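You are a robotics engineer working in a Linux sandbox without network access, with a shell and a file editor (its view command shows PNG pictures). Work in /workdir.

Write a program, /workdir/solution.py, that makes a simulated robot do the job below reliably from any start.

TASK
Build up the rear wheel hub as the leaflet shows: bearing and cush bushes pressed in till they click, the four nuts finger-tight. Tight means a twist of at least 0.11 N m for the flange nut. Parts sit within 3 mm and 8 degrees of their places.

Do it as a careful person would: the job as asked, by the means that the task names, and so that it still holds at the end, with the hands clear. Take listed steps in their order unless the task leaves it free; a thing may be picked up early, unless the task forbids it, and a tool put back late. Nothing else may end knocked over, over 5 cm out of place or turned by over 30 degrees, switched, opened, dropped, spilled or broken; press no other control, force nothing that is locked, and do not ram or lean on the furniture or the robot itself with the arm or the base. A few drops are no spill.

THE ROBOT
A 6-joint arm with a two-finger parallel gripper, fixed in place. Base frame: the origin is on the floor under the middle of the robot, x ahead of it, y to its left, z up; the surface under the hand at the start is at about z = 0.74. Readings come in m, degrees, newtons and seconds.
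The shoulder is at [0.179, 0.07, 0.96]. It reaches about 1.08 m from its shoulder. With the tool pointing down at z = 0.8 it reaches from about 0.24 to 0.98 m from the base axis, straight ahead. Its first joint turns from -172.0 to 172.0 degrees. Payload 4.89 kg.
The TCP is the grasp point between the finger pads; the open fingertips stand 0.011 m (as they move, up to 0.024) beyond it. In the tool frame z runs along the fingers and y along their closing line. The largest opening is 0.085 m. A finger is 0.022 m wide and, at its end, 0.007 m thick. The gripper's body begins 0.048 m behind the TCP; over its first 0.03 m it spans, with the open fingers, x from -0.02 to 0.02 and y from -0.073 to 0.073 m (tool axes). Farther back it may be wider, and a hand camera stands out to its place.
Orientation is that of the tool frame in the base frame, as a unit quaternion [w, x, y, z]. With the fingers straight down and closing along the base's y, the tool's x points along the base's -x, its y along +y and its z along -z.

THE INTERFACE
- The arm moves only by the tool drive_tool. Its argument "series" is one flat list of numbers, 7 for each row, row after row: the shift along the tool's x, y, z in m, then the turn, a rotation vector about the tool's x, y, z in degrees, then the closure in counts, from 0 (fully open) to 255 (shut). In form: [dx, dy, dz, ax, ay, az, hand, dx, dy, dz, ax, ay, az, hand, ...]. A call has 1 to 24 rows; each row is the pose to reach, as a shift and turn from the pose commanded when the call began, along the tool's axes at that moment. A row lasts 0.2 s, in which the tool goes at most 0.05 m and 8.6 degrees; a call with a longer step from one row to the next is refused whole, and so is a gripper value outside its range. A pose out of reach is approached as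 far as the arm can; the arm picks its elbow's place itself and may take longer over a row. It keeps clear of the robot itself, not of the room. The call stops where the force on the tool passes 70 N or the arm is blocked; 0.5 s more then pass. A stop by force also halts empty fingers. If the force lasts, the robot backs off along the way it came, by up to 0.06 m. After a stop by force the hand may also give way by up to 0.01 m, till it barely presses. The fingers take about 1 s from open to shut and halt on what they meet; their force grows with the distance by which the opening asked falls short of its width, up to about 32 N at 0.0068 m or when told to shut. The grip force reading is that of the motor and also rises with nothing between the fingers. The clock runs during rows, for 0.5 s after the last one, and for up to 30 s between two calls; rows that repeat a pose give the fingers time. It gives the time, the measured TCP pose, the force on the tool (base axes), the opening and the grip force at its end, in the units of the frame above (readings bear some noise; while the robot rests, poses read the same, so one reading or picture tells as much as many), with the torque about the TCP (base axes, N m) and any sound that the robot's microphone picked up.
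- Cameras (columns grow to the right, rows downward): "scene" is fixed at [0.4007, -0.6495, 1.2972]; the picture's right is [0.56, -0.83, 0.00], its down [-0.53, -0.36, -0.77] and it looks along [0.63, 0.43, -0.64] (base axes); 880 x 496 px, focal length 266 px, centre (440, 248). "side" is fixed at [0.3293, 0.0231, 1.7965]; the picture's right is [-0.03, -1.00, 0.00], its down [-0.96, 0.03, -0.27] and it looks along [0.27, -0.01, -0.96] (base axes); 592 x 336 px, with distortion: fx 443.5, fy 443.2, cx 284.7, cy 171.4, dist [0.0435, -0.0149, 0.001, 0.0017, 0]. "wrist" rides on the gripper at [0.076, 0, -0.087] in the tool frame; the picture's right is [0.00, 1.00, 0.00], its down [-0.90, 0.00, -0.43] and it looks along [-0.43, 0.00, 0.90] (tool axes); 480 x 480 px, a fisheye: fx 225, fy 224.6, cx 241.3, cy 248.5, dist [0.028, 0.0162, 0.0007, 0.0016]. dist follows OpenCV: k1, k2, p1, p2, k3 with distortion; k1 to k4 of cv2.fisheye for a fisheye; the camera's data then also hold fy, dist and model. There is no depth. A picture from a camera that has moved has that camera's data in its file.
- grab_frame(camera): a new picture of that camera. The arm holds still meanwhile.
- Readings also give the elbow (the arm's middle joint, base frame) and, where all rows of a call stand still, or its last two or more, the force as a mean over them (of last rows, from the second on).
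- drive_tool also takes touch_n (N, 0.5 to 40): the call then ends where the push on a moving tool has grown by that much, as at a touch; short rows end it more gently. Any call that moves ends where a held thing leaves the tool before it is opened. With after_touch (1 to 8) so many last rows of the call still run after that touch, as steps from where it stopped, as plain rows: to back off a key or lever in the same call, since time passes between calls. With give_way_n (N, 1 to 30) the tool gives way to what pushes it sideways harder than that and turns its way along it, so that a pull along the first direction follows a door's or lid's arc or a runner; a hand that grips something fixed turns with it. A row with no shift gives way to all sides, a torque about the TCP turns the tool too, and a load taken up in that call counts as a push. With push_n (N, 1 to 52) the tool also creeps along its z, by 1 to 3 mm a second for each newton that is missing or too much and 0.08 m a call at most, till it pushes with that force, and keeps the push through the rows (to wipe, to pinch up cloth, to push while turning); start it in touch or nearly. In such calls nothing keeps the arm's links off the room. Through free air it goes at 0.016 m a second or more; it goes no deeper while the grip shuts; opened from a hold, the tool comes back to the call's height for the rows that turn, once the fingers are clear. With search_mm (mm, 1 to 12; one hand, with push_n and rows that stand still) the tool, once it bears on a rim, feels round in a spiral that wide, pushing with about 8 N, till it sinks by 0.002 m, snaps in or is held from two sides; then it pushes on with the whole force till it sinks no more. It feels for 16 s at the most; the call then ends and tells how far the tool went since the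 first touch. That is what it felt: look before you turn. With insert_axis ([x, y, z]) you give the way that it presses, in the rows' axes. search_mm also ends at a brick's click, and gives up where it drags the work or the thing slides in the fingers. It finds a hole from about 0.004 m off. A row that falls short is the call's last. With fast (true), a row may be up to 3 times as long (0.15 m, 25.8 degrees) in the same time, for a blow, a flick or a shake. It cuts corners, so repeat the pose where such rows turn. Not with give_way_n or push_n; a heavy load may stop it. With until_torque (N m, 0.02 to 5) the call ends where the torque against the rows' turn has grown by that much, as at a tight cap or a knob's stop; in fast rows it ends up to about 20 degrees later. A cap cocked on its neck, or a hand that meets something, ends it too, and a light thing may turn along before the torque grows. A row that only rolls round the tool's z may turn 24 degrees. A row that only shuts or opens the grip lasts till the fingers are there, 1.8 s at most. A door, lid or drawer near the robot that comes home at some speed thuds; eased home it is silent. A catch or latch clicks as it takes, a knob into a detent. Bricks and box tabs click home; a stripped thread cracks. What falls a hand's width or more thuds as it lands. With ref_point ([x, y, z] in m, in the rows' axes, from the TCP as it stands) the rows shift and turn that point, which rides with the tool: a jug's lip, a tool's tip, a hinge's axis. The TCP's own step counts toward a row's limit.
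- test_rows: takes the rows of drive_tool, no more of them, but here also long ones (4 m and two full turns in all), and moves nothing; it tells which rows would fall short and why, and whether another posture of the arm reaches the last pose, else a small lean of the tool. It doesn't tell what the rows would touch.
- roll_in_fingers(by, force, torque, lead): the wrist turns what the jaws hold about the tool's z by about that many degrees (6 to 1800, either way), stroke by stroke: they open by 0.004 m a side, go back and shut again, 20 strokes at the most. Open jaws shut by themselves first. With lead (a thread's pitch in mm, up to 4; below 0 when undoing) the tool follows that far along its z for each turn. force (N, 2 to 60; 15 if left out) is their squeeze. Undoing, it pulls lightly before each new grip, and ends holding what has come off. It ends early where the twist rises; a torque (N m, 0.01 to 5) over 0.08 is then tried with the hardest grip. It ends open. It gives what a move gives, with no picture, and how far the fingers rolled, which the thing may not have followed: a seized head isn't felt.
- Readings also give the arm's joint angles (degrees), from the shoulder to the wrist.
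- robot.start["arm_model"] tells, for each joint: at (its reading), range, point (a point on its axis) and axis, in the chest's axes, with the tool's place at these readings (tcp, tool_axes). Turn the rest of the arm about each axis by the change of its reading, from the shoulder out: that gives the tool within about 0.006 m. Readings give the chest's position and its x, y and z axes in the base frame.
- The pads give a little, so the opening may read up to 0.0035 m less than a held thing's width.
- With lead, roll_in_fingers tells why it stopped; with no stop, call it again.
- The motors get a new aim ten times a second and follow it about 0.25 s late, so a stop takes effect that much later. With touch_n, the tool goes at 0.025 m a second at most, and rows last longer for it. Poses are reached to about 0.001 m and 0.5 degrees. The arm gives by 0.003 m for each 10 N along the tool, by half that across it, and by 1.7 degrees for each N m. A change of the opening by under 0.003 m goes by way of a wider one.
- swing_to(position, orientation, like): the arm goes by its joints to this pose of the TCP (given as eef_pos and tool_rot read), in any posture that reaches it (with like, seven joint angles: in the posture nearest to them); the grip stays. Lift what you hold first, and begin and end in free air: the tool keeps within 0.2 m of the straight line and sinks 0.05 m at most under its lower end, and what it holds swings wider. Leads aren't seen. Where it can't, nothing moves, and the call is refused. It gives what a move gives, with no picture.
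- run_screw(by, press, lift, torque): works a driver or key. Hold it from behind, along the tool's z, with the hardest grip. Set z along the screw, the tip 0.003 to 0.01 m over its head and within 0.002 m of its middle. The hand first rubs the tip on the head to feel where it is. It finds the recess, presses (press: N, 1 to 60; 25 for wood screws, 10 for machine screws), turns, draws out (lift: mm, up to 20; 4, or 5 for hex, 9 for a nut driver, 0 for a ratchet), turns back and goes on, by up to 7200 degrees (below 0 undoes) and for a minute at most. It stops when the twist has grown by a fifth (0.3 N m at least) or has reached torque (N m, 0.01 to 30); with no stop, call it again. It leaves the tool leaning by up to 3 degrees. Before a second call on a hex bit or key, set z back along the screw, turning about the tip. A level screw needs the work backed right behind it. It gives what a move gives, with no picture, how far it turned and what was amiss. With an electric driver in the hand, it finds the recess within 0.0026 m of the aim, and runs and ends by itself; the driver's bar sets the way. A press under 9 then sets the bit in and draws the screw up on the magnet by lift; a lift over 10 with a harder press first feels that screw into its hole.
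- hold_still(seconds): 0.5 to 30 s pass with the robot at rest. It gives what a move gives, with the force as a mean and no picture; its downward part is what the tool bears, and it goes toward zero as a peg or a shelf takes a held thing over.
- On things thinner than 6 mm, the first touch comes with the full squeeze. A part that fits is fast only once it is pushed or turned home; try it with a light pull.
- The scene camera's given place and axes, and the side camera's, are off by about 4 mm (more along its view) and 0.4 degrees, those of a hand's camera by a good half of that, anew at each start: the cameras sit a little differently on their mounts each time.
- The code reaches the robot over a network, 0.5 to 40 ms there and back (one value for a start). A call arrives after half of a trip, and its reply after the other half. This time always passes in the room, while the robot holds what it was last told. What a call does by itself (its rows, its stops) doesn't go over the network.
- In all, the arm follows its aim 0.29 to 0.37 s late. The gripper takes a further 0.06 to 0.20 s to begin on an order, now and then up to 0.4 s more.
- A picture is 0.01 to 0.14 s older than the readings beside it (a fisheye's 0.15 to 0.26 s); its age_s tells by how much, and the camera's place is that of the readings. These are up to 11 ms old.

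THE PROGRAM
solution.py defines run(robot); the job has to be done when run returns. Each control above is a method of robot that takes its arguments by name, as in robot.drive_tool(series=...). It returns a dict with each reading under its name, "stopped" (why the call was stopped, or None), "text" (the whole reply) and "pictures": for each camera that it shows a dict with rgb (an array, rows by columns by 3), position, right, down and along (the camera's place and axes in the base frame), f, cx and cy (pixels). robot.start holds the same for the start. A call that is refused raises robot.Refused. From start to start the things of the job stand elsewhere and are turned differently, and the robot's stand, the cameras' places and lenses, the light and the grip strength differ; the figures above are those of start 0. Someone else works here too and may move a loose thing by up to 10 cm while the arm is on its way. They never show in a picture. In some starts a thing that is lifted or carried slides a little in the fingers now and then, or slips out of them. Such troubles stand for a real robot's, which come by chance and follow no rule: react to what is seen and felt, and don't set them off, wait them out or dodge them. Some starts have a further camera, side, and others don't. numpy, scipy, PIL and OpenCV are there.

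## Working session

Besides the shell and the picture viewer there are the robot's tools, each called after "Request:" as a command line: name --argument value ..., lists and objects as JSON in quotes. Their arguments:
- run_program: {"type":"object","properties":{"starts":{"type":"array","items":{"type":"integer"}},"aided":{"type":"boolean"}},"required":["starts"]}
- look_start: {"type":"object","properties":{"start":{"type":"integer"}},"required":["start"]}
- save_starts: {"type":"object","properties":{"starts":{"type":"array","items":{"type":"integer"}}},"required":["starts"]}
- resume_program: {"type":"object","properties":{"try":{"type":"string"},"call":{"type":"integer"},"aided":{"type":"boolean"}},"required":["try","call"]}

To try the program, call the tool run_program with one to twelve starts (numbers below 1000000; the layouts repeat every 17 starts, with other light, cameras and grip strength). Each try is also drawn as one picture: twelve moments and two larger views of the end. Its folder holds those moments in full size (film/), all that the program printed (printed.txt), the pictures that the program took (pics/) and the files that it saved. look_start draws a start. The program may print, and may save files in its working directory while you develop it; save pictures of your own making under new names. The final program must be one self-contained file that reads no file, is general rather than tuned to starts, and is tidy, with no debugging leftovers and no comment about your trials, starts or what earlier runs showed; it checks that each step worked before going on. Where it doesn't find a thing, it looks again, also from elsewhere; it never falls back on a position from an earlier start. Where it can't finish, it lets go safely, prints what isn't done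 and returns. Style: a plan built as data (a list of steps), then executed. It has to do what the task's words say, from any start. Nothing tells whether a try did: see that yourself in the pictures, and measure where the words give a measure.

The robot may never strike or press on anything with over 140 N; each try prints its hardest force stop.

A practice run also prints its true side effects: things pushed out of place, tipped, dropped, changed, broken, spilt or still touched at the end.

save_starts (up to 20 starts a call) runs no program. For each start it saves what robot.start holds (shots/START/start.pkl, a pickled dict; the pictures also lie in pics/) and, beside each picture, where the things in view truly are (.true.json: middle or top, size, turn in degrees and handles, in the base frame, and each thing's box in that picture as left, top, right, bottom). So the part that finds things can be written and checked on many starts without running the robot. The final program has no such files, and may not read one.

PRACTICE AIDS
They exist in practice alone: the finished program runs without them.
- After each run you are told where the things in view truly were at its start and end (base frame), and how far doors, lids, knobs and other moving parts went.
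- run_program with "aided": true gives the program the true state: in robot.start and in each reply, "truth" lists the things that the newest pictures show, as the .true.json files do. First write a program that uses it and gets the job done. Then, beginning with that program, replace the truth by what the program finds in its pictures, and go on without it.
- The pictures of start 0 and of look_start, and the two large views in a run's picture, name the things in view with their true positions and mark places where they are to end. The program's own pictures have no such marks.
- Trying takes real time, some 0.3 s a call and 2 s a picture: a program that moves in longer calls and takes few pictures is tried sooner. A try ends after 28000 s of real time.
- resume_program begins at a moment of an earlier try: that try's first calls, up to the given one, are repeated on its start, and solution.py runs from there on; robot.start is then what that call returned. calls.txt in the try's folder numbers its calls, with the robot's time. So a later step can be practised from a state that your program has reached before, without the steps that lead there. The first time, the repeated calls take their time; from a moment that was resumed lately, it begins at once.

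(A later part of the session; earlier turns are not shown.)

```bash
cd /workdir; cat src/a_head.py src/b_shapes.py src/c_view.py src/d_arm.py
```

```text
"""Builds up the rear wheel hub as its leaflet shows. Lengths are in m, angles in degrees."""
import math
from dataclasses import dataclass, replace
from functools import cached_property, lru_cache, partial
from typing import Callable

import cv2
import numpy as np
from scipy import ndimage
from scipy.optimize import least_squares
from scipy.spatial.transform import Rotation

UP = np.array([0.0, 0.0, 1.0])


def heading(degrees):
    """The level unit vector that points this way."""
    return np.array([math.cos(math.radians(degrees)), math.sin(math.radians(degrees)), 0.0])


def bearing_of(vector):
    return math.degrees(math.atan2(vector[1], vector[0]))


def wrap(angle, period=360.0):
    return (angle + period / 2) % period - period / 2


def at_height(point, z):
    return np.array([point[0], point[1], z])


def apart(a, b):
    """The level distance between two points."""
    return math.hypot(a[0] - b[0], a[1] - b[1])


def ring(count, start=0.0):
    """Level unit vectors, evenly spread round a circle."""
    turn = np.radians(start) + np.arange(count) * 2 * np.pi / count
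    return np.stack([np.cos(turn), np.sin(turn), 0 * turn], -1)


# ---------------------------------------------------------------- the parts and the hand


HUB_HEIGHT, PLATE_HALF, PLATE_HEIGHT, NOMINAL_TABLE = 0.088, 0.08, 0.02, 0.74
SPROCKET_RESTS = (0.014, 0.0)  # on its board, or on the bare table
POCKET_RING, STUD_RING, THREAD_PITCH = 0.037, 0.043, 0.00125

# Round marks as (radius of their ring, own radius, turn of the ring); a ring has four marks, or one in the middle.
HUB_HOLES = ((0.0, 0.01865, 0), (POCKET_RING, 0.01115, 0))
SPROCKET_HOLES = ((0.0, 0.0223, 0), (0.049, 0.0112, 0), (STUD_RING, 0.0044, 45))


def circle(centre, radius, count=40):
    return centre + radius * ring(count)


def mark_centres(marks, turn):
    """(centre, radius) of each mark of a pattern."""
    return [(spread * way, radius) for spread, radius, start in marks for way in ring(4 if spread else 1, turn + start)]


@dataclass(frozen=True)
class Kind:
    """A kind of part, as it stands on its foot."""
    name: str
    colour: str
    radius: float
    height: float
    bore: float           # the radius at which the hole in its top shows
    width: float          # between the pads
    depth: float          # of the fingertips under its top
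    body: tuple = ()      # (radius, height) of the circles that make its outline
    marks: tuple = ()     # what else shows, and at which heights
    mark_heights: tuple = ()
    aside: float = 0.0    # of the grip from its middle, along the closing line
    square: bool = False  # whether its turn matters, up to a quarter

    @cached_property
    def outlines(self):
        """Convex clouds of points round its foot whose outlines show in a picture."""
        body = [np.concatenate([circle(height * UP, radius) for radius, height in self.body])] if self.body else []
        return body + [np.concatenate([circle(centre + height * UP, radius, 24) for height in self.mark_heights])
                       for centre, radius in mark_centres(self.marks, 0)]


TUBE = Kind("distance tube", "black", 0.009, 0.045, 0.0065, 0.018, 0.014, ((0.009, 0), (0.009, 0.045)))
BEARING = Kind("bearing", "blue", 0.0185, 0.012, 0.0064, 0.037, 0.0065, ((0.0185, 0), (0.0185, 0.012)))
BUSH = Kind("cush bush", "black", 0.011, 0.024, 0.0052, 0.022, 0.012, ((0.011, 0), (0.011, 0.024)))
NUT = Kind("flange nut", "brass", 0.009, 0.012, 0.0041, 0.015, 0.0065, ((0.009, 0), (0.009, 0.002), (0.0078, 0.012)))
COLLAR = Kind("axle collar", "brass", 0.01, 0.02, 0.0067, 0.02, 0.009, ((0.01, 0), (0.01, 0.02)))
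CARRIER = Kind("sprocket carrier", "black", 0.054, 0.0375, 0.0118, 0.044, 0.0095, ((0.054, 0.018), (0.054, 0.026)),
               ((STUD_RING, 0.004, 45),), (0.026, 0.0415), square=True)
CARRIER_DISC = replace(CARRIER, marks=())
SPROCKET = Kind("sprocket", "bright", 0.073, 0.006, 0.0223, 0.0528, 0.007, (), SPROCKET_HOLES, (0.006,), aside=0.0467, square=True)
SMALL_KINDS = (TUBE, BEARING, BUSH, NUT, COLLAR)
UPRIGHT, LYING, UPSIDE_DOWN = 0, 90, 180


@dataclass(eq=False)
class Part:
    """A loose part and the spot under its middle; if it lies, its foot points along its turn."""
    kind: Kind
    spot: np.ndarray
    turn: float = 0.0
    lean: float = UPRIGHT
    known: bool = False   # whether it has been seen from close by

    @property
    def height(self):
        return 2 * self.kind.radius if self.lean == LYING else self.kind.height

    @property
    def spread(self):
        return math.hypot(self.kind.radius, self.kind.height / 2 * (self.lean == LYING))

    @property
    def middle(self):
        return self.spot + self.height / 2 * UP

    def to_room(self, points):
        """Where points are that are given round the foot of its kind."""
        return self.middle + Rotation.from_euler("ZY", (self.turn, -self.lean), degrees=True).apply(points - self.kind.height / 2 * UP)


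CAMERA_PLACE = np.array([0.076, 0, -0.087])


def fingertip(opening):
    """How far the fingertips stand beyond the TCP."""
    return math.sqrt(0.057 ** 2 - (opening / 2 - 0.006) ** 2) - 0.03275


def hand_pieces(opening):
    """The hand as convex clouds of points in the tool frame: the fingers first, then the rest."""
    def piece(near, far):
        """From one rectangle (x from, x to, y from, y to, z) to another."""
        slices = np.linspace(near, far, 2 + int(abs(far[4] - near[4]) / 0.01))
        return np.array([(x, y, z) for x0, x1, y0, y1, z in slices
                         for x in np.linspace(x0, x1, 5) for y in np.linspace(y0, y1, 2 + int((y1 - y0) / 0.008))])

    tip, pad, elbow = fingertip(opening), opening / 2, 0.064 + 0.1 * opening
    finger = [piece((-0.011, 0.011, pad, pad + 0.0075, tip), (-0.012, 0.012, pad, pad + 0.013, tip - 0.036)),
              piece((-0.015, 0.015, pad, pad + 0.029, tip - 0.036), (-0.02, 0.02, 0.01, elbow, -0.058))]
    return finger + [points * [1, -1, 1] for points in finger] + [
        piece((-0.02, 0.02, -0.03, 0.03, -0.048), (-0.02, 0.02, -elbow, elbow, -0.058)),
        piece((-0.02, 0.02, -elbow, elbow, -0.058), (-0.02, 0.02, -elbow, elbow, -0.088)),
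        piece((-0.059, -0.02, -0.02, 0.02, -0.076), (-0.059, -0.02, -0.02, 0.02, -0.115)),
        piece((0.062, 0.092, -0.017, 0.017, -0.076), (0.04, 0.1, -0.017, 0.017, -0.1)),
        np.concatenate([circle(z * UP, 0.04, 24) for z in np.linspace(-0.088, -0.19, 6)]),
        np.concatenate([circle(z * UP, 0.06, 24) for z in np.linspace(-0.2, -0.3, 5)])]


@lru_cache
def hand_cloud(opening):
    return np.concatenate(hand_pieces(opening))


@dataclass
class Pose:
    """A pose of the TCP. yaw is the heading from the camera to the fingers; tilt leans the fingers that way, cant to its left."""
    place: np.ndarray
    yaw: float
    tilt: float = 0.0
    cant: float = 0.0

    @classmethod
    def leaning(cls, place, yaw, way, lean):
        """The pose whose fingers lean by so much toward the heading way."""
        ahead, left, down = math.sin(math.radians(lean)) * heading(way - yaw) + math.cos(math.radians(lean)) * UP
        return cls(place, yaw, math.degrees(math.atan2(ahead, down)), math.degrees(math.asin(left)))

    @property
    def angles(self):
        return np.array([self.yaw, self.tilt, self.cant])

    @cached_property
    def axes(self):
        return Rotation.from_euler("ZYX", self.angles * [1, -1, 1], degrees=True).as_matrix() * [-1, 1, -1]

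    def shifted(self, by):
        return replace(self, place=self.place + by)

    def backed_off(self, by):
        return self.shifted(-by * self.axes[:, 2])

    def to_room(self, points):
        return self.place + points @ self.axes.T

    def way_to(self, goal, step, turn):
        """Poses on the straight way to the goal, at most this step and turn apart."""
        shift, swing = goal.place - self.place, goal.angles - self.angles
        arc = math.hypot(swing[1], abs(swing[0]) + abs(swing[2]))
        count = max(1, math.ceil(np.linalg.norm(shift) / step), math.ceil(arc / turn))
        return [Pose(self.place + shift * part, *(self.angles + swing * part)) for part in np.arange(1, count + 1) / count]

# ---------------------------------------------------------------- seeing


class View:
    """A picture of the wrist's fisheye camera; mount is the error of its given place (shift, rotation vector)."""

    def __init__(self, picture, pose, opening, mount):
        self.image = picture["rgb"].astype(np.float32)
        u, _, vt = np.linalg.svd(np.array([picture["right"], picture["down"], picture["along"]], float).T)
        self.given = np.array(picture["position"], float), u @ vt
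        self.focal = np.array([picture["f"], picture["fy"]])
        self.centre = np.array([picture["cx"], picture["cy"]])
        self.dist = picture["dist"]
        self.pose = pose
        self.correct(mount)
        self.clear = cv2.circle(np.zeros(self.image.shape[:2], np.float32), tuple(int(c) for c in self.centre), 233, 1, -1)
        for points in hand_pieces(opening)[:6]:
            self.disregard(pose.to_room(points), 7)

    def correct(self, mount):
        place, axes = self.given
        self.place = place + axes @ mount[:3]
        self.axes = axes @ Rotation.from_rotvec(mount[3:]).as_matrix()

    def disregard(self, points, border):
        """Counts what shows of this convex body as hidden."""
        outline = cv2.convexHull(self.project(points).astype(np.int32))
        cv2.polylines(cv2.fillConvexPoly(self.clear, outline, 0), [outline], True, 0, border)

    @cached_property
    def tint(self):
        """The logarithms of red and of blue over green, less those of the green table."""
        colour = np.log(cv2.GaussianBlur(self.image, (0, 0), 0.6) + 6)
        tint = colour[..., ::2] - colour[..., 1:2]
        table = (tint.sum(-1) < -0.3) & (tint[..., 0] < 0) & (self.clear > 0)
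        return tint - (np.median(tint[table], 0) if table.any() else -0.22)

    @cached_property
    def shade(self):
        """Brightness as a share of that of the table nearby."""
        table = (np.linalg.norm(self.tint, axis=-1) < 0.09) * self.clear
        green = self.image[..., 1]
        level = np.full_like(green, np.sum(green * table) / (np.sum(table) + 1))
        for size, least in ((30, 0.0), (8, 0.5)):
            weight = table * (green > least * level)
            level = (cv2.GaussianBlur(green * weight, (0, 0), size) + 0.01 * level) / (cv2.GaussianBlur(weight, (0, 0), size) + 0.01)
        return green / (level + 1)

    @cached_property
    def cover(self):
        """How far each pixel shows something else than the green table, from 0 to 1."""
        return np.clip(np.maximum((np.linalg.norm(self.tint, axis=-1) - 0.06) / 0.2, (0.85 - self.shade) / 0.5), 0, 1).astype(np.float32)

    def _stretch(self, angle):
        a, k = angle * angle, self.dist
        return 1 + a * (k[0] + a * (k[1] + a * (k[2] + a * k[3])))

    def project(self, points):
        local = (np.asarray(points, float) - self.place) @ self.axes
        aside = np.hypot(local[..., 0], local[..., 1]) + 1e-12
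        angle = np.arctan2(aside, local[..., 2])
        return local[..., :2] * (angle * self._stretch(angle) / aside)[..., None] * self.focal + self.centre

    def sample(self, image, points):
        """The values of one of this view's images at points in the room."""
        return values_at(image, self.project(points))

    def shows(self, points):
        return self.sample(self.clear, points) > 0.99


def values_at(image, pixels):
    grid = pixels.astype(np.float32).reshape(-1, pixels.shape[-2], 2)
    values = cv2.remap(image.astype(np.float32, copy=False), grid[..., 0], grid[..., 1], cv2.INTER_CUBIC)
    return values.reshape(pixels.shape[:-1] + image.shape[2:])


class Grid:
    """A level, square raster whose rows follow each other along the heading."""

    def __init__(self, centre, half, cell, turn=0.0):
        self.centre, self.cell, self.half = at_height(centre, 0), cell, round(half / cell)
        self.axes = np.array([heading(turn), heading(turn + 90)])
        self.shape = (2 * self.half + 1,) * 2

    def point(self, index, z):
        return self.centre + (np.asarray(index) - self.half) * self.cell @ self.axes + z * UP

    def points(self, z):
        return self.point(np.moveaxis(np.indices(self.shape), 0, -1), z)

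    def cells(self, points):
        index = np.rint((points - self.centre) @ self.axes.T / self.cell).astype(int) + self.half
        return tuple(np.moveaxis(np.clip(index, 0, 2 * self.half), -1, 0))


def match_holes(views, image_of, grid, z, holes, radius, turns):
    """Where a disc with these holes best matches the views: its middle, its turn and the likeness, up to 1."""
    points, local = grid.points(z), Grid((0, 0), radius, grid.cell, bearing_of(grid.axes[0])).points(0)
    disc = (np.linalg.norm(local, axis=-1) < radius).astype(np.float32)
    disc /= disc.sum()
    patterns = []
    for turn in turns:
        pattern = np.all([np.linalg.norm(local - centre, axis=-1) > size for centre, size in mark_centres(holes, turn)], 0)
        pattern = pattern - np.sum(pattern * disc)
        patterns.append((pattern * disc / np.sqrt(np.sum(pattern ** 2 * disc))).astype(np.float32))
    likeness = []
    for view in views:
        flat = view.sample(image_of(view), points)
        spread = np.sqrt(np.maximum(cv2.filter2D(flat * flat, -1, disc) - cv2.filter2D(flat, -1, disc) ** 2, 0) + 0.003)
        weight = (cv2.filter2D(view.shows(points).astype(np.float32), -1, disc) > 0.85) / spread
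        likeness.append([cv2.filter2D(flat, -1, pattern) * weight for pattern in patterns])
    if len(views) > 1:
        likeness = np.sort(ndimage.maximum_filter(np.array(likeness), size=(1, 1, 3, 3)), 0)[-2:]
    likeness = np.mean(likeness, 0)
    best = np.unravel_index(likeness.argmax(), likeness.shape)
    return grid.point(best[1:], z), turns[best[0]], likeness[best]


def brightness(view):
    return np.log(view.image.mean(-1) + 10)


def greyness(view):
    return -2 * np.linalg.norm(view.tint - (0.23, 0.17), axis=-1)


class Outline:
    """Evenly spread marks on the outline of a convex cloud of pixels, which follow the cloud as it moves."""

    def __init__(self, pixels):
        corners = cv2.convexHull(pixels.astype(np.float32), returnPoints=False).ravel()
        following = np.roll(corners, -1)
        sides = pixels[following] - pixels[corners]
        lengths = np.linalg.norm(sides, axis=1) + 1e-9
        ends = np.cumsum(lengths)
        marks = np.linspace(0, ends[-1], int(np.clip(ends[-1] / 2.5, 12, 64)), endpoint=False) + 1e-6
        side = np.searchsorted(ends, marks)
        self.first, self.second = corners[side], following[side]
        self.part = (1 - (ends[side] - marks) / lengths[side])[:, None]
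        self.normals = sides[side] @ [[0, -1], [1, 0]] / lengths[side, None]
        self.normals *= np.sign(np.sum(self.normals * (self.marks(pixels) - pixels.mean(0))))

    def marks(self, pixels):
        return pixels[self.first] * (1 - self.part) + pixels[self.second] * self.part

    def edges(self, view, pixels, reach, against_table):
        """The strongest edge within reach of each mark, and whether there is one; None where the hand is in the way."""
        offsets = np.arange(-reach - 1.5, reach + 1.6, 0.25)
        marks = self.marks(pixels)
        lines = marks[:, None] + offsets[:, None] * self.normals[:, None]
        if against_table:
            slope = -ndimage.gaussian_filter1d(values_at(view.cover, lines), 3, axis=1, order=1) * 4
        else:
            colours = np.sqrt(values_at(view.image, lines).clip(0)) / 4
            slope = np.linalg.norm(ndimage.gaussian_filter1d(colours, 2.5, axis=1, order=1), axis=2) * 4
        each, best = np.arange(len(marks)), slope[:, 6:-6].argmax(1) + 6
        before, peak, after = (slope[each, best + shift] for shift in (-1, 0, 1))
        offset = offsets[best] + 0.125 * (before - after) / np.minimum(before - 2 * peak + after, -1e-9)
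        seen = values_at(view.clear, marks) > 0.99
        return marks + offset[:, None] * self.normals, seen & (peak >= np.maximum(before, after)) & (peak > 0.06), seen


@dataclass
class Fit:
    values: np.ndarray
    support: float    # the share of the outline in view that lies on an edge


def fit_outlines(views, clouds, guess, scale, reaches, against_table=False):
    """Fits values, whose likely errors are scale, so that the outlines of clouds(view, values), in pixels, lie on edges.

    There is one round for each reach. Against the table, blur may swell the whole outline by a pixel or so.
    """
    guess, scale = np.array(guess, float), np.array(scale, float)
    steps, swell = np.zeros(len(guess)), 0.0
    for reach in reaches:
        found = []
        for view in views:
            outlines = [(Outline(pixels), pixels) for pixels in clouds(view, guess + steps * scale)]
            found.append([(outline, *outline.edges(view, pixels, reach + swell / 2, against_table)) for outline, pixels in outlines])

        def gaps(trial):
            return np.concatenate([np.sum((edges - outline.marks(pixels)) * outline.normals, 1)[good]
                                   for view, sets in zip(views, found)
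                                   for pixels, (outline, edges, good, _) in zip(clouds(view, guess + trial * scale), sets)])

        def swelling(gap):
            return np.clip(gap.mean(), 0, 1.4) if against_table and gap.size else 0.0

        def misfit(trial):
            gap = gaps(trial)
            return np.concatenate([gap - swelling(gap), 0.05 * trial])

        steps = least_squares(misfit, steps, loss="soft_l1", f_scale=0.25, max_nfev=8).x
        swell = swelling(gaps(steps))
    in_view = np.concatenate([seen for sets in found for *_, seen in sets])
    return Fit(guess + steps * scale, np.sum(np.abs(gaps(steps) - swell) < 0.65 * reaches[-1]) / max(in_view.sum(), in_view.size / 2))


# ---------------------------------------------------------------- moving

ARM_LENGTH, WRIST_LENGTH, WRIST_AHEAD, WRIST_ASIDE, WRIST_RANGE = 0.812, 0.242, 0.1, 0.133, 171
HOUSING = 0.05 * np.concatenate([ring(8), 0.7 * (ring(8) - UP), [-UP]])


class Trouble(Exception):
    """Something has not gone as it should, and is worth another try."""


class Stuck(Exception):
    """The job cannot go on."""


class Arm:
    """The robot's controls in terms of poses; clicks counts the catches heard to take, less those heard to let go."""

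    def __init__(self, robot):
        self.robot, self.reading = robot, robot.start
        self.closure, self.mount = 0.0, np.zeros(6)
        self.clicks, self.popped = 0, False
        self.shoulder = np.add(self.reading["chest position"], self.reading["arm_model"]["point"][0])

    def call(self, control, **arguments):
        try:
            self.reading = getattr(self.robot, control)(**arguments)
        except self.robot.Refused as refusal:
            raise Trouble(f"{control} was refused: {refusal}") from refusal
        heard = self.reading.get("heard") or ""
        self.clicks += heard.count("snap") - heard.count("pop")
        self.popped |= "pop" in heard
        return self.reading["stopped"]

    @property
    def place(self):
        return np.array(self.reading["eef_pos"], float)

    @property
    def axes(self):
        return Rotation.from_quat(np.roll(self.reading["tool_rot"], -1)).as_matrix()

    @property
    def opening(self):
        return self.reading["opening"]

    @property
    def wrist(self):
        return self.reading["joint angles"][-1]

    @property
    def twist(self):
        """The torque against turning a nut down."""
        return self.reading["torque"][2]

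    @property
    def pose(self):
        """The pose as measured, with the yaw counted as the wrist is wound."""
        wound = self.reading["joint angles"][0] - self.wrist
        yaw, tilt, cant = Rotation.from_matrix(self.axes * [-1, 1, -1]).as_euler("ZYX", degrees=True)
        return Pose(self.place, wound + wrap(yaw - wound), -tilt, cant)

    def step_to(self, pose):
        turn = Rotation.from_matrix(self.axes.T @ pose.axes).as_rotvec(degrees=True)
        return *((pose.place - self.place) @ self.axes), *turn

    def drive(self, steps, **options):
        """Runs these steps, each a shift and a turn in the tool's axes; tells why they were stopped, if they were."""
        return self.call("drive_tool", series=[float(number) for step in steps for number in (*step, self.closure)], **options)

    def posture(self, pose):
        """The wrist's three corners at this pose, from the hand to the forearm, and how far the hand is rolled."""
        wrist, (across, _, along) = pose.backed_off(WRIST_LENGTH).place, pose.axes.T
        plane = bearing_of(wrist - self.shoulder) - math.degrees(math.asin(min(1, WRIST_ASIDE / apart(wrist, self.shoulder))))
        left = heading(plane + 90)
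        ahead = np.cross(along, left) / math.sqrt(1 - (along @ left) ** 2)
        roll = math.degrees(math.atan2(across @ np.cross(along, ahead), -across @ ahead))
        corners = wrist - np.cumsum([0 * UP, WRIST_AHEAD * ahead, WRIST_ASIDE * left], 0)
        return corners, pose.yaw - plane + wrap(roll - pose.yaw + plane)

    def reaches(self, pose):
        corners, roll = self.posture(pose)
        return math.dist(corners[2], self.shoulder) <= ARM_LENGTH and abs(roll) <= WRIST_RANGE

    def within_reach(self, pose):
        """The pose, drawn in toward the shoulder as far as needed."""
        stretch = self.posture(pose)[0][2] - self.shoulder
        return pose.shifted(-1.15 * max(0, np.linalg.norm(stretch) - ARM_LENGTH) * heading(bearing_of(stretch)))

    def cloud(self, pose, opening):
        """Points on the hand, the wrist and the forearm at this pose; all but the fingers are set low, as a margin."""
        hand, (first, second, third) = hand_cloud(opening), self.posture(pose)[0]
        spine = np.concatenate([np.linspace(1.15 * first - 0.15 * second, second, 4), np.linspace(second, 1.1 * third - 0.1 * second, 5),
                                np.linspace(third, 0.7 * third + 0.3 * self.shoulder, 6)])
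        return np.concatenate([pose.to_room(hand) - 0.006 * (hand[:, 2:] < -0.03) * UP, (spine[:, None] + HOUSING).reshape(-1, 3)])

    def move(self, *goals, step=0.047):
        """Goes through free air on straight lines, as far as they are within reach, and comes to rest."""
        poses = [self.pose]
        for start, goal in zip((self.pose, *goals), goals):
            for pose in start.way_to(goal, step, 7.8):
                poses += poses[-1].way_to(self.within_reach(pose), step + 0.001, 8.1)
        poses = poses[1:] + poses[-1:]
        for first in range(0, len(poses), 22):
            rows = poses[first:first + 22]
            if self.drive(map(self.step_to, rows)) or math.dist(self.place, rows[-1].place) > 0.02:
                raise Trouble(f"the arm was stopped: {self.reading['stopped'] or 'it fell short'}")

    def settle(self, goal):
        """Takes up a pose close by as exactly as the arm can."""
        self.call("swing_to", position=goal.place.tolist(), like=self.reading["joint angles"],
                  orientation=np.roll(Rotation.from_matrix(goal.axes).as_quat(), 1).tolist())

    def feel(self, shift, force, step=0.001):
        """Makes this shift slowly till the push has grown by this force; tells whether it has."""
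        count = min(24, math.ceil(np.linalg.norm(shift) / step))
        return bool(self.drive([(*(shift @ self.axes) * (row + 1) / count, 0, 0, 0) for row in range(count)], touch_n=force))

    def set_opening(self, opening):
        """Sets the opening that the next move takes up."""
        self.closure = float(np.clip(255 * (1 - opening / 0.085), 0, 255))

    def grip(self, opening):
        self.set_opening(opening)
        self.drive([np.zeros(6)])

    def look(self):
        return View(self.robot.grab_frame(camera="wrist")["pictures"]["wrist"], self.pose, self.opening, self.mount)

    def look_from(self, *poses):
        self.move(*poses)
        return self.look()
```

```bash
cd /workdir; cat src/e_hub.py src/f_bench.py
```

```text
# ---------------------------------------------------------------- the hub


@dataclass
class Hub:
    """The middle of the hub's top face, and the heading from the bench's front to its back, in line with two pockets."""
    top: np.ndarray
    turn: float

    @property
    def table(self):
        return self.top[2] - HUB_HEIGHT

    def spot(self, back, left, height):
        """A point given from the hub's foot."""
        return self.top + back * heading(self.turn) + left * heading(self.turn + 90) + (height - HUB_HEIGHT) * UP

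    def offsets(self, point):
        """How far a point lies behind the hub, and to its left."""
        return (point - self.top) @ heading(self.turn), (point - self.top) @ heading(self.turn + 90)

    def solids(self, tiers):
        """Clouds of points round its plate, and round its body, which is given as tiers of (radius, height)."""
        plate = [self.spot(back, left, height) for back in np.linspace(-PLATE_HALF, PLATE_HALF, 9)
                 for left in np.linspace(-PLATE_HALF, PLATE_HALF, 9) for height in (0, PLATE_HEIGHT)]
        return plate, np.concatenate([circle(self.spot(0, 0, height), radius) for radius, height in tiers + [(tiers[0][0], 0)]])


def find_hub(arm):
    """Sweeps the room till the hub's holes show, and returns their rough place."""
    level = NOMINAL_TABLE + HUB_HEIGHT
    arm.set_opening(0.085)
    arm.move(Pose(at_height(arm.place, NOMINAL_TABLE + 0.36), arm.pose.yaw))
    for radius, bearings in ((0.55, (-65, -30, 5, 40)), (0.62, (-82, -48, -12, 22, 58))):
        bearings = sorted(bearings, reverse=bearing_of(arm.place) > np.mean(bearings))
        views = [arm.look_from(Pose(at_height(radius * heading(way), NOMINAL_TABLE + 0.36), way, 20)) for way in bearings]
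        top, _, likeness = match_holes(views, brightness, Grid((0.45, 0), 0.85, 0.003), level, HUB_HOLES, 0.053, range(0, 90, 15))
        if likeness < 0.6:
            continue
        facing = bearing_of(top)
        view = arm.look_from(Pose(top + 0.2 * UP, facing), Pose(top + 0.11 * UP, facing))
        top, turn, likeness = match_holes([view], brightness, Grid(top, 0.085, 0.001), level, HUB_HOLES, 0.053, range(0, 90, 3))
        if likeness > 0.5:
            return Hub(top, facing + wrap(turn - facing, 90))
        arm.move(Pose(top + 0.27 * UP, facing))
    raise Trouble("the hub is nowhere to be seen")


def measure_hub(arm, hub):
    """Touches the hub and views it all round, which gives both its place and the error of the camera's mount."""
    arm.set_opening(0)
    beside_pockets = hub.top + POCKET_RING * heading(hub.turn + 135)
    arm.move(Pose(beside_pockets + 0.05 * UP, hub.turn + 45))
    if not arm.feel(-0.045 * UP, 2):
        raise Trouble("the hub's top is not where it was seen")
    level = arm.place[2] - fingertip(0)
    arm.set_opening(0.085)
    hub = Hub(at_height(hub.top, level), hub.turn)
    views = [arm.look_from(Pose(hub.spot(back, left, HUB_HEIGHT + height), hub.turn + yaw)) for back, left, height, yaw in (
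        (0, 0, 0.075, 45), (0, 0, 0.075, 120), (0, 0, 0.15, 90), (0, 0.08, 0.12, 0), (0, -0.08, 0.12, 0),
        (0, 0, 0.075, -40), (0, 0, 0.075, -120), (0, -0.06, 0.15, -90), (0, 0, 0.12, -20))]

    def holes(view, values):
        view.correct(values[3:])
        return [view.project(circle(at_height(values, level) + centre, radius)) for centre, radius in mark_centres(HUB_HOLES, values[2])]

    fit = fit_outlines(views, holes, [*hub.top[:2], hub.turn, *np.zeros(6)], [0.002, 0.002, 2, *[0.002] * 3, *[0.005] * 3], (7, 3, 1.5))
    if fit.support < 0.5:
        raise Trouble("the hub's holes do not show clearly")
    arm.mount = fit.values[3:]
    return Hub(at_height(fit.values, level), fit.values[2])


# ---------------------------------------------------------------- the bench


def warmth(view, points):
    """Well over 0 on brass, well under 0 on blue."""
    return view.sample(view.tint, points) @ [1, -1]


def colour_of(views, part):
    points = part.to_room(np.concatenate([circle(up * part.kind.height * UP, out * part.kind.radius, 12)
                                          for up, out in ((1, 0.3), (1, 0.7), (0.6, 0.7), (0.3, 0.5))]))
    coldest, warmest = np.median([np.percentile(warmth(view, points), (20, 80)) for view in views], 0)
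    return "blue" if coldest < -0.2 else "brass" if warmest > 0.35 else "black"


def has_seal(view, spot):
    """Whether the broad blue seal of a bearing shows there."""
    return all(np.mean(warmth(view, circle(spot + BEARING.height * UP, radius)) < -0.2) > 0.75 for radius in (0.0105, 0.0145))


def fit_part(views, part, reaches):
    """The part as the views show it near where it is thought to be, and the share of its outline that fits."""
    def placed(values):
        return Part(part.kind, at_height(values, part.spot[2]), values[2], part.lean)

    def clouds(view, values):
        return [view.project(placed(values).to_room(points)) for points in part.kind.outlines]

    leeway = [0.003, 0.003, 15 if part.lean == LYING else 3 * part.kind.square]
    fit = fit_outlines(views, clouds, [*part.spot[:2], part.turn], leeway, reaches, against_table=not part.kind.marks)
    return placed(fit.values), fit.support


def recognise(views, spot, reaches, may_lie, expected=None):
    """The small part that stands or lies near this spot, and the share of its outline that fits."""
    def best_of(guesses):
        fits = [fit_part(views, guess, reaches) for guess in guesses if colour_of(views, guess) == guess.kind.colour]
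        return max([(part, support) for part, support in fits if colour_of(views, part) == part.kind.colour],
                   key=lambda fit: fit[1] + 0.15 * (fit[0].kind is expected), default=(None, 0))

    standing = best_of(Part(kind, spot) for kind in SMALL_KINDS)
    if standing[1] > 0.9 or not may_lie:
        return standing
    lying = best_of(Part(kind, spot, turn, LYING) for kind in (TUBE, BUSH, COLLAR, NUT)
                    for turn in range(0, 360 if kind is NUT else 180, 45))
    return lying if lying[1] > max(0.6, standing[1] + 0.12) else standing


def find_sprocket(views, grid, table, reaches):
    """The sprocket, on whichever rest it fits best, and the share of its outline that fits."""
    turns, fits = np.arange(0, 90, 3000 * grid.cell), [(None, 0)]
    for rest in SPROCKET_RESTS:
        top, turn, likeness = match_holes(views, greyness, grid, table + rest + SPROCKET.height, SPROCKET_HOLES, 0.066, turns)
        if likeness > 0.3:
            nearest = sorted(views, key=lambda view: apart(view.place, top))[:3]
            fits.append(fit_part(nearest, Part(SPROCKET, at_height(top, table + rest), turn), reaches))
    return max(fits, key=lambda fit: fit[1])


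def turn_of_carrier(view, spot):
    """The rough turn of the carrier, from where its studs shine."""
    rings = spot + 0.036 * UP + (STUD_RING + np.linspace(-0.003, 0.003, 5))[:, None, None] * ring(180)
    shine = np.where(view.shows(rings), view.sample(brightness(view), rings), np.nan)
    shine = np.nan_to_num(shine - np.nanmedian(shine)).mean(0).reshape(4, 45).sum(0)
    return 2 * ndimage.gaussian_filter1d(shine, 2, mode="wrap").argmax() - 45


def examine(view, part, table):
    """What a close view shows where this part is thought to be, and the share of its outline that fits."""
    reaches = (8, 3, 2)
    if part.kind is SPROCKET:
        return find_sprocket([view], Grid(part.spot, 0.085, 0.001), table, reaches[1:])
    if part.kind is CARRIER:
        spot = fit_part([view], Part(CARRIER_DISC, part.spot), reaches)[0].spot
        return fit_part([view], Part(CARRIER, spot, turn_of_carrier(view, spot)), reaches[1:])
    found, support = recognise([view], part.spot, reaches, part.lean == LYING, part.kind)
    return (None, 0) if found and found.kind is BEARING and not has_seal(view, found.spot) else (found, support)


def offset_in_fingers(view, part):
    """How far along the tool's x a part in the fingers shows from where it is thought to be; 0 if it is too dim to tell."""
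    kind, across = part.kind, view.pose.axes[:, 0]
    if kind.square:
        found, support = fit_part([view], part, (5, 2))
        return (found.spot - part.spot) @ across if support > 0.45 else math.inf
    offsets = np.arange(-0.007, 0.007, 0.0001)
    tops = (part.spot + kind.height * UP + offsets[:, None] * across)[:, None]
    outside, inside = (view.sample(brightness(view), tops + (kind.bore + more) * ring(40)).mean(1) for more in (0.0007, -0.0007))
    return offsets[np.argmax(outside - inside)] if np.max(outside - inside) > (0.6 if kind.colour == "black" else 0.25) else 0.0


def disc(radius, size=None):
    span = np.arange(-round(size or radius), round(size or radius) + 1)
    return (np.hypot(span, span[:, None]) <= radius).astype(np.uint8)


def large_patches(mask, side):
    """What of the mask a square of so many cells a side can cover, turned any way."""
    span = np.arange(-side, side + 1)
    squares = [np.maximum(np.abs(span * x + span[:, None] * y), np.abs(span * y - span[:, None] * x)) <= side / 2
               for x, y, _ in ring(40)[:10]]
    return np.any([cv2.morphologyEx(mask.astype(np.uint8), cv2.MORPH_OPEN, square.astype(np.uint8)) for square in squares], 0)


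def peaks(image, size, least):
    return np.argwhere((image == ndimage.maximum_filter(image, size)) & (image > least))


class Bench:
    """A map of the bench round the hub, made from views of it: the loose parts, and how high other things stand."""

    def __init__(self, hub, views, earlier=None):
        self.hub, self.views = hub, views
        self.grid = Grid(hub.top, 0.56, 0.002, hub.turn)
        self.points = self.grid.points(hub.table)
        self.back, self.left = hub.offsets(self.points)
        self.plate = np.maximum(np.abs(self.back), np.abs(self.left)) < PLATE_HALF + 0.002
        self.covered = np.maximum(self.hull(0.004), self.hull(0.018) * self.hull(0.03)) * ~self.plate
        self.large = large_patches(self.covered > 0.4, 24)
        sprocket, support = find_sprocket(views, Grid(hub.top, 0.5, 0.003), hub.table, (3, 2, 1.3))
        LOG("sprocket", None, support)
        found = self.find_carrier() + [sprocket] * int(support > 0.5) + self.find_small_parts(may_lie=bool(earlier))
        known = [part for part in earlier.parts if part.known] if earlier else []
        self.parts = [next((old for old in known if apart(old.spot, new.spot) < 0.004), new) for new in found]
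        self.low = self.low_things()
        self.tall = earlier.tall if earlier else self.tall_things()

    def hull(self, height):
        """How far each cell at this height is covered in all the views that show it."""
        points = self.points + height * UP
        return np.min([np.where(view.shows(points), view.sample(view.cover, points), 1) for view in self.views], 0).clip(0, 1)

    def around(self, point, radius):
        return np.hypot(*np.moveaxis(self.points - point, -1, 0)[:2]) <= radius

    def best_views(self, point):
        """The nearest views in which neither the hand nor the hub hides the point."""
        def hidden(view):
            ray = point + np.linspace(0, 0.4, 40)[:, None] * (view.place - point) - self.hub.top
            return np.any((np.hypot(ray[:, 0], ray[:, 1]) < 0.07) & (ray[:, 2] < 0.01)) or not view.shows(circle(point, 0.012)).all()
        return sorted((view for view in self.views if not hidden(view)), key=lambda view: apart(view.place, point))[:3]

    def find_small_parts(self, may_lie):
        small = self.covered * ~ndimage.binary_dilation(self.large, iterations=2) * (np.abs(self.left) < 0.53)
        parts = []
        for cell in peaks(cv2.GaussianBlur(small, (0, 0), 3.5), 11, 0.17):
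            spot = self.grid.point(cell, self.hub.table)
            views = self.best_views(spot)
            part, support = recognise(views, spot, (4, 2, 1.3), may_lie) if views else (None, 0)
            if support > 0.4 and all(apart(part.spot, other.spot) > 0.015 for other in parts):
                parts.append(part)
        return parts

    def find_carrier(self):
        covered = self.hull(0.022) * ~self.plate
        inner, rim = disc(26).astype(np.float32), (disc(37) - disc(30, 37)).astype(np.float32)
        roundness = cv2.filter2D(covered, -1, inner / inner.sum()) - cv2.filter2D(covered, -1, rim / rim.sum())
        return [Part(CARRIER, self.grid.point(cell, self.hub.table)) for cell in peaks(roundness, 30, 0.62)]

    def low_things(self):
        """The heights of what is neither a part nor the hub, all counted as low."""
        heights = np.where(self.covered > 0.4, 0.03, 0.0)
        for part in self.parts:
            if part.kind is SPROCKET:
                heights[self.around(part.spot, 0.125) & (heights > 0)] = 0.01
            else:
                heights[self.around(part.spot, 1.3 * part.spread + 0.004)] = 0
        return np.maximum(heights * ndimage.binary_opening(heights, disc(3)), self.plate * PLATE_HEIGHT).astype(np.float32)

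    def tall_things(self):
        """The heights of the wall and of the large things in front of it: leaflets, which lean back."""
        free = ndimage.binary_opening(self.low < 0.015, np.ones((3, 3)))
        wall = np.percentile(np.max(np.where(free, self.back, -1), 0), 75)
        standing = self.large & ~free & (self.back > 0.14) & (self.back < wall - 0.02) & (free.mean(0) > 0.2)
        front = ndimage.grey_erosion(np.min(np.where(standing, self.back, 1), 0), 5)
        return np.maximum(np.clip(2.9 * (self.back - front), 0, 0.28), self.back > wall).astype(np.float32)

    def heights(self, tiers, but):
        """How high things stand over the table, but for one part; tiers are (radius, height) of the hub as built so far."""
        heights = np.maximum(self.low, self.tall)
        things = [(self.hub.top, *tier) for tier in tiers] + [
            (part.spot, part.spread + 0.002, part.spot[2] - self.hub.table + part.height + 0.004) for part in self.parts if part is not but]
        for centre, radius, height in things:
            np.maximum(heights, height, out=heights, where=self.around(centre, radius))
        return heights


class Space:
    """The room round a part, for planning how to get at it."""

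    def __init__(self, bench, tiers, part):
        self.bench, self.grid, self.table = bench, bench.grid, bench.hub.table
        self.heights = bench.heights(tiers, part)
        self.margins = [cv2.dilate(self.heights + 0.002 * cells * (self.heights > 0.03), disc(cells)) for cells in (1, 3, 6)]
        self.room = ndimage.distance_transform_edt(self.heights == 0) * self.grid.cell

    def crowding(self, clouds):
        """A cost that grows as these clouds of points come nearer to other things, and is endless if they touch."""
        points = np.concatenate(clouds)
        heights, cells = points[:, 2] - self.table, self.grid.cells(points)
        return (math.inf, 1.5, 0.4, 0)[sum(np.all(heights > margin[cells]) for margin in self.margins)]

    def poor_sight(self, part, pose):
        """A cost for what hides a part from the camera at this pose, and for what shows behind it instead of the table."""
        camera = pose.to_room(CAMERA_PLACE)

        def blocked(height, span):
            rim = circle(part.spot + height * UP, part.spread + 0.002, 8)
            rays = rim + np.linspace(*span, 30)[:, None, None] * (camera - rim)
            return np.any((rays[..., 2] > self.table) & (rays[..., 2] < self.table + self.heights[self.grid.cells(rays)]), 0).mean()

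        return blocked(0.004, (0.05, 1)) + 2 * blocked(part.height, (0.02, 1)) + 1.5 * blocked(part.height, (-0.5, 0))

    def free_spot(self):
        """A roomy place within easy reach, not far from the hub."""
        bench = self.bench
        easy = bench.around(np.zeros(3), 0.75) & ~bench.around(np.zeros(3), 0.42) & (bench.back < 0.05)
        merit = np.where(easy, np.minimum(self.room, 0.11) - 0.1 * np.hypot(bench.back, bench.left), -1)
        return self.grid.point(np.unravel_index(merit.argmax(), merit.shape), self.table)
```

```bash
cd /workdir; cat src/g_job.py
```

```text
# ---------------------------------------------------------------- fetching parts

TRAVEL_HEIGHT, AISLE, FINGER_PLAY, DRAG_LENGTH = 0.19, 0.1, 0.014, 0.07
SURVEY_POSES = ((0.06, 0, 0, 10), (0.06, 0.3, 0, 10), (-0.11, 0.3, 0, 5), (-0.11, 0, 0, 5), (-0.11, -0.3, 0, 5), (0.06, -0.3, 0, 10),
                (0.1, -0.08, -90, 0))  # behind the hub, to its left, yaw, tilt
GRASPS = (((0,), (0,)), ((0,), (0.006, -0.006)), ((8, -8, 15, -15, 22, -22), (0,)), ((30, -30, 38, -38, 45, -45), (0,)),
          ((-50, -55, -60), (0,)))  # tilts, and offsets along the tool's x, from the best to the worst


@dataclass
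class Held:
    """A part in the fingers: its middle in the tool frame, its turn less the tool's yaw, and the tilt that holds it upright."""
    kind: Kind
    middle: np.ndarray
    turn: float
    tilt: float

    def pose_for(self, foot, yaw, tilt=0):
        pose = Pose(foot + self.kind.height / 2 * UP, yaw, tilt)
        return pose.shifted(-pose.axes @ self.middle)

    def part_at(self, pose):
        """The part as it is with the hand upright at this pose."""
        return Part(self.kind, pose.to_room(self.middle) - self.kind.height / 2 * UP, pose.yaw + self.turn)


def upright_tilt(part, grasp):
    """The tilt at which the hand holds a part upright once it has taken it; only a nut's two ends differ."""
    foot_ahead = abs(wrap(grasp.yaw - part.turn)) < 90 if part.kind is NUT else grasp.tilt >= 0
    return wrap(grasp.tilt - (part.lean if foot_ahead else -part.lean))


def cheapest(options, cost):
    """The option that costs least, or None if none is possible."""
    least, best = min(((cost(option), option) for option in options), key=lambda pair: pair[0])
    return best if least < math.inf else None


class Workplace:
    """The arm at the bench: it knows the hub, what lies about, what it holds and which tries have failed where."""

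    def __init__(self, robot):
        self.arm = Arm(robot)
        self.hub = self.bench = self.held = None
        self.tiers = [(0.069, 0.08), (0.056, HUB_HEIGHT + 0.002)]
        self.surveys, self.in_doubt, self.failures, self.catches = 0, True, [], 0

    def travel(self, goal):
        """Goes to a pose over everything on the bench, keeping in front of the leaflets on the way."""
        def above(pose):
            return pose.shifted(max(0, self.hub.table + TRAVEL_HEIGHT - pose.place[2]) * UP)

        def in_aisle(pose):
            return pose.shifted(-max(0, self.hub.offsets(pose.place)[0] - AISLE) * heading(self.hub.turn))

        start, end = above(self.arm.pose), above(goal)
        self.arm.move(start, in_aisle(start), in_aisle(end), end, goal)

    def survey(self):
        """Maps the bench, from other places each time."""
        self.arm.set_opening(0.085)
        aside = (0, 0.06, -0.06)[self.surveys % 3]
        views = []
        for back, left, yaw, tilt in SURVEY_POSES:
            self.travel(Pose(self.hub.spot(back, left + aside, 0.28), self.hub.turn + yaw, tilt))
            views.append(self.arm.look())
        self.bench = Bench(self.hub, views, self.bench)
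        self.surveys, self.in_doubt = self.surveys + 1, False
        LOG("survey", self)

    def failed_yaws(self, part):
        return [yaw for spot, yaw in self.failures if apart(spot, part.spot) < 0.02]

    def fail_at(self, part, why):
        self.failures.append((part.spot, self.arm.pose.yaw))
        raise Trouble(why)

    def choose(self, kind):
        """The likeliest part of this kind; the farther along the bench a thing lies, the likelier it is of another kit."""
        def doubt(part):
            if part.kind is not kind and (part.known or kind.square or part.kind.square or part.kind.colour != kind.colour):
                return math.inf
            mistaken = 0 if part.kind is kind or kind.colour == "brass" else 0.4 if kind is TUBE else 0.12
            aside = abs(self.hub.offsets(part.spot)[1])
            return aside + 0.3 * (aside > 0.42) + mistaken + 0.1 * len(self.failed_yaws(part)) - part.known

        if self.in_doubt:
            self.survey()
        part = cheapest(self.bench.parts, doubt) if self.bench.parts else None
        if part is None:
            raise Trouble(f"no {kind.name} is to be seen")
        return part

    def hover_over(self, pose, kind):
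        return self.arm.within_reach(pose.backed_off(0.05 + 0.75 * min(kind.radius, 0.054)))

    def approach_cost(self, space, part, opening, pose):
        """How awkward it is to look at a part and then to bring the hand to this pose at it."""
        if not self.arm.reaches(pose):
            return math.inf
        hover = self.hover_over(pose, part.kind)
        return (space.crowding([self.arm.cloud(each, opening) for each in (pose, pose.backed_off(0.025), hover)])
                + space.poor_sight(part, hover)
                + math.hypot(pose.tilt, pose.cant) / 15 + abs(pose.yaw - self.hub.turn) / 600
                + min(abs(pose.yaw - self.arm.pose.yaw), 20) / 100
                + sum(3 * max(0, 1 - abs(pose.yaw - yaw) / 50) for yaw in self.failed_yaws(part)))

    def plan_grasp(self, part, righting=False):
        """The most upright grasp at which the hand is clear of everything else, or None.

        With righting, a grasp comes first from which a fallen part can be turned up by a quarter.
        """
        kind, space, lying = part.kind, Space(self.bench, self.tiers, part), part.lean == LYING
        line = part.to_room((kind.height - kind.depth) * UP) if lying else part.spot + (kind.height - kind.depth) * UP
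        line[2] = max(line[2], self.hub.table + 0.001 + 0.008 * lying)
        yaws = part.turn + np.arange(-540, 541, 180 if lying else 90) if lying or kind.square else bearing_of(line) + np.arange(-180, 181, 8)

        def grasp(yaw, tilt, offset):
            pose = Pose(line, yaw, tilt)
            offset -= 0 if lying else 0.011 * math.sin(math.radians(tilt))
            return pose.shifted(pose.axes @ [offset, kind.aside, -fingertip(kind.width)])

        def grasps(tilts, offsets=(0,)):
            return [grasp(yaw, tilt, offset) for yaw in yaws for tilt in tilts for offset in offsets]

        choices = [grasps(*choice) for choice in GRASPS]
        if righting and part.lean:
            choices.insert(0, [pose for pose in grasps((42, -48)) if abs(upright_tilt(part, pose)) < part.lean])
        cost = partial(self.approach_cost, space, part, kind.width + FINGER_PLAY)
        return next(filter(None, (cheapest(poses, cost) for poses in choices)), None)

    def plan_drag(self, part):
        """Where the shut fingers, leaning any way, can bear on a part's top, and the shift that takes it into the open."""
        space = Space(self.bench, self.tiers, part)
        top, facing = part.spot + part.height * UP, bearing_of(part.spot)

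        def bearing_on_top(yaw, way, lean):
            pose = Pose.leaning(top, facing + yaw, facing + way, lean)
            points = pose.to_room(hand_cloud(0))
            return pose.shifted(top - points[points[:, 2] < points[:, 2].min() + 0.0005].mean(0))

        def shift_cost(shift):
            way = np.linspace(0.1, 1, 7)[:, None] * shift
            poses, room = [pose.shifted(by) for by in way], space.room[space.grid.cells(part.spot + way)]
            if room.min() < part.spread + 0.003 or not all(map(self.arm.reaches, poses)):
                return math.inf
            return 0.01 * space.crowding([self.arm.cloud(each, 0) for each in poses]) + 0.4 * shift @ heading(facing) - min(room[-1], 0.06)

        pose = cheapest([bearing_on_top(yaw, way, lean) for yaw in range(-135, 136, 15) for way in range(-30, 31, 10)
                         for lean in (15, 22, 30, 38, 44, 50, 55)], partial(self.approach_cost, space, part, 0))
        shift = cheapest(DRAG_LENGTH * ring(24), shift_cost) if pose else None
        if shift is None:
            self.fail_at(part, f"the hand cannot get at the {part.kind.name}")
        return pose, shift

    def hover(self, pose, kind, opening):
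        self.arm.set_opening(opening)
        goal, now = self.hover_over(pose, kind), self.arm.pose
        if np.linalg.norm(goal.place - now.place) > 0.03 or np.linalg.norm(goal.angles - now.angles) > 15:
            self.travel(goal)

    def inspect(self, part):
        """Looks at a part from close by and corrects the map."""
        grasp = self.plan_grasp(part)
        self.hover(grasp or self.plan_drag(part)[0], part.kind, part.kind.width + FINGER_PLAY if grasp else 0)
        view = self.arm.look()
        for solid in self.hub.solids(self.tiers):
            view.disregard(solid, 3)
        found, support = examine(view, part, self.hub.table)
        LOG("inspect", self, part, found, support)
        if support < (0.5 if part.kind.square else 0.6):
            self.fail_at(part, f"the {part.kind.name} is not where it was seen")
        lean = UPSIDE_DOWN if part.lean == UPSIDE_DOWN and found.lean == UPRIGHT else found.lean
        part.kind, part.spot, part.turn, part.lean, part.known = found.kind, found.spot, found.turn, lean, True

    def drag(self, part):
        """Slides a part that cannot be grasped where it is."""
        arm = self.arm
        pose, shift = self.plan_drag(part)
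        self.hover(pose, part.kind, 0)
        arm.move(pose.shifted(0.006 * UP))
        arm.settle(pose.shifted(0.006 * UP))
        if arm.feel(-0.014 * UP, 4):
            LOG("drag", self, pose, shift, arm.place - pose.place)
            arm.drive([(*(shift @ arm.axes) * row / 12, 0, 0, 0) for row in range(1, 13)])
            LOG("dragged", self, arm.reading["contact_force"])
            part.spot = part.spot + shift
        arm.move(arm.pose.shifted(0.02 * UP))

    def take(self, part, grasp):
        arm, kind = self.arm, part.kind
        self.hover(grasp, kind, kind.width + FINGER_PLAY)
        approach = grasp.backed_off(kind.depth + 0.008)
        arm.move(approach)
        arm.settle(approach)
        if arm.feel(grasp.place - approach.place, 4, 0.003) and np.linalg.norm(arm.place - grasp.place) > 0.002:
            arm.move(self.hover_over(grasp, kind))
            self.fail_at(part, f"the fingers met something at the {kind.name}")
        arm.grip(0)
        missed = not -0.0035 < arm.opening - kind.width < 0.004
        by_flange = kind is NUT and part.lean == UPRIGHT and arm.opening > 0.0167
        if missed or by_flange:
            arm.grip(kind.width + FINGER_PLAY)
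            arm.move(self.hover_over(grasp, kind))
            if missed:
                self.fail_at(part, f"the fingers missed the {kind.name}")
            part.lean = UPSIDE_DOWN
            return
        middle = (part.middle - arm.place) @ arm.axes * [1, 0, 1] - [0, kind.aside, 0]
        held = self.held = Held(kind, middle, part.turn - arm.pose.yaw, upright_tilt(part, grasp))
        self.bench.parts.remove(part)
        if not held.tilt:
            offset = offset_in_fingers(arm.look(), held.part_at(arm.pose))
            held.middle[0] += offset if abs(offset) < 0.003 else 0
            LOG("bore", self, offset)
        LOG("took", self, grasp)
        arm.move(arm.pose.shifted(0.03 * UP))
        self.check_hold()

    def check_hold(self):
        kind = self.held.kind
        if self.arm.opening < kind.width - 0.005:
            self.held = None
            raise Trouble(f"the {kind.name} has slipped out of the fingers")

    def check_slide(self):
        self.check_hold()
        held = self.held
        slide = offset_in_fingers(self.arm.look(), held.part_at(self.arm.pose))
        LOG("slide", self, slide)
        if abs(slide) > 0.0014:
            raise Trouble(f"the {held.kind.name} has slid in the fingers")

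    def let_go(self):
        """Opens the fingers a little and draws them back."""
        width, self.held = self.held.kind.width, None
        self.arm.grip(width + 0.01)
        self.arm.move(self.arm.pose.backed_off(0.035))

    def put_down(self):
        """Sets what is held on a free place of the table, as nearly upright as the hand can tilt."""
        arm, held, space = self.arm, self.held, Space(self.bench, self.tiers, None)
        lean = next(lean for lean in (UPRIGHT, LYING, -LYING, UPSIDE_DOWN) if -61 < wrap(held.tilt + lean) < 46)
        spot, tilt, back = space.free_spot(), wrap(held.tilt + lean), 180 * (lean < 0)

        def cost(pose):
            if not arm.reaches(pose):
                return math.inf
            crowding = space.crowding([arm.cloud(each, held.kind.width + 0.01) for each in (pose, pose.backed_off(0.035))])
            return min(crowding, 9) + abs(wrap(pose.yaw + back - bearing_of(spot))) / 200

        pose = cheapest([held.pose_for(spot + 0.008 * UP, bearing_of(spot) + yaw, tilt) for yaw in range(-165, 166, 15)], cost)
        self.travel(pose.shifted(0.012 * UP))
        self.check_hold()
        arm.feel(-0.046 * UP, 2)
        self.check_hold()
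        self.let_go()
        self.bench.parts.append(Part(held.kind, spot, pose.yaw + back + held.turn * held.kind.square, abs(lean), True))

    def fetch(self, kind):
        """Ends with a part of this kind held upright; one that cannot be had so is first set up at a better place."""
        for _ in range(12):
            part = self.choose(kind)
            expected = part.spot
            self.inspect(part)
            if part.kind is not kind or apart(part.spot, expected) > 0.012:
                continue
            grasp = self.plan_grasp(part, righting=True)
            if grasp is None:
                self.drag(part)
                continue
            self.take(part, grasp)
            if self.held and not self.held.tilt and abs(self.held.middle[0]) < 0.004:
                return
            if self.held:
                self.put_down()
        raise Trouble(f"no {kind.name} could be taken")

    def recover(self):
        """Frees the hand after a trouble. Unless a part was simply put down again, the map is then in doubt."""
        self.in_doubt = True
        try:
            if self.held:
                self.arm.move(self.arm.pose.shifted(0.03 * UP))
                self.check_hold()
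                self.put_down()
                self.in_doubt = False
        except Trouble as trouble:
            print(trouble)
            if self.held:
                self.recover()
```

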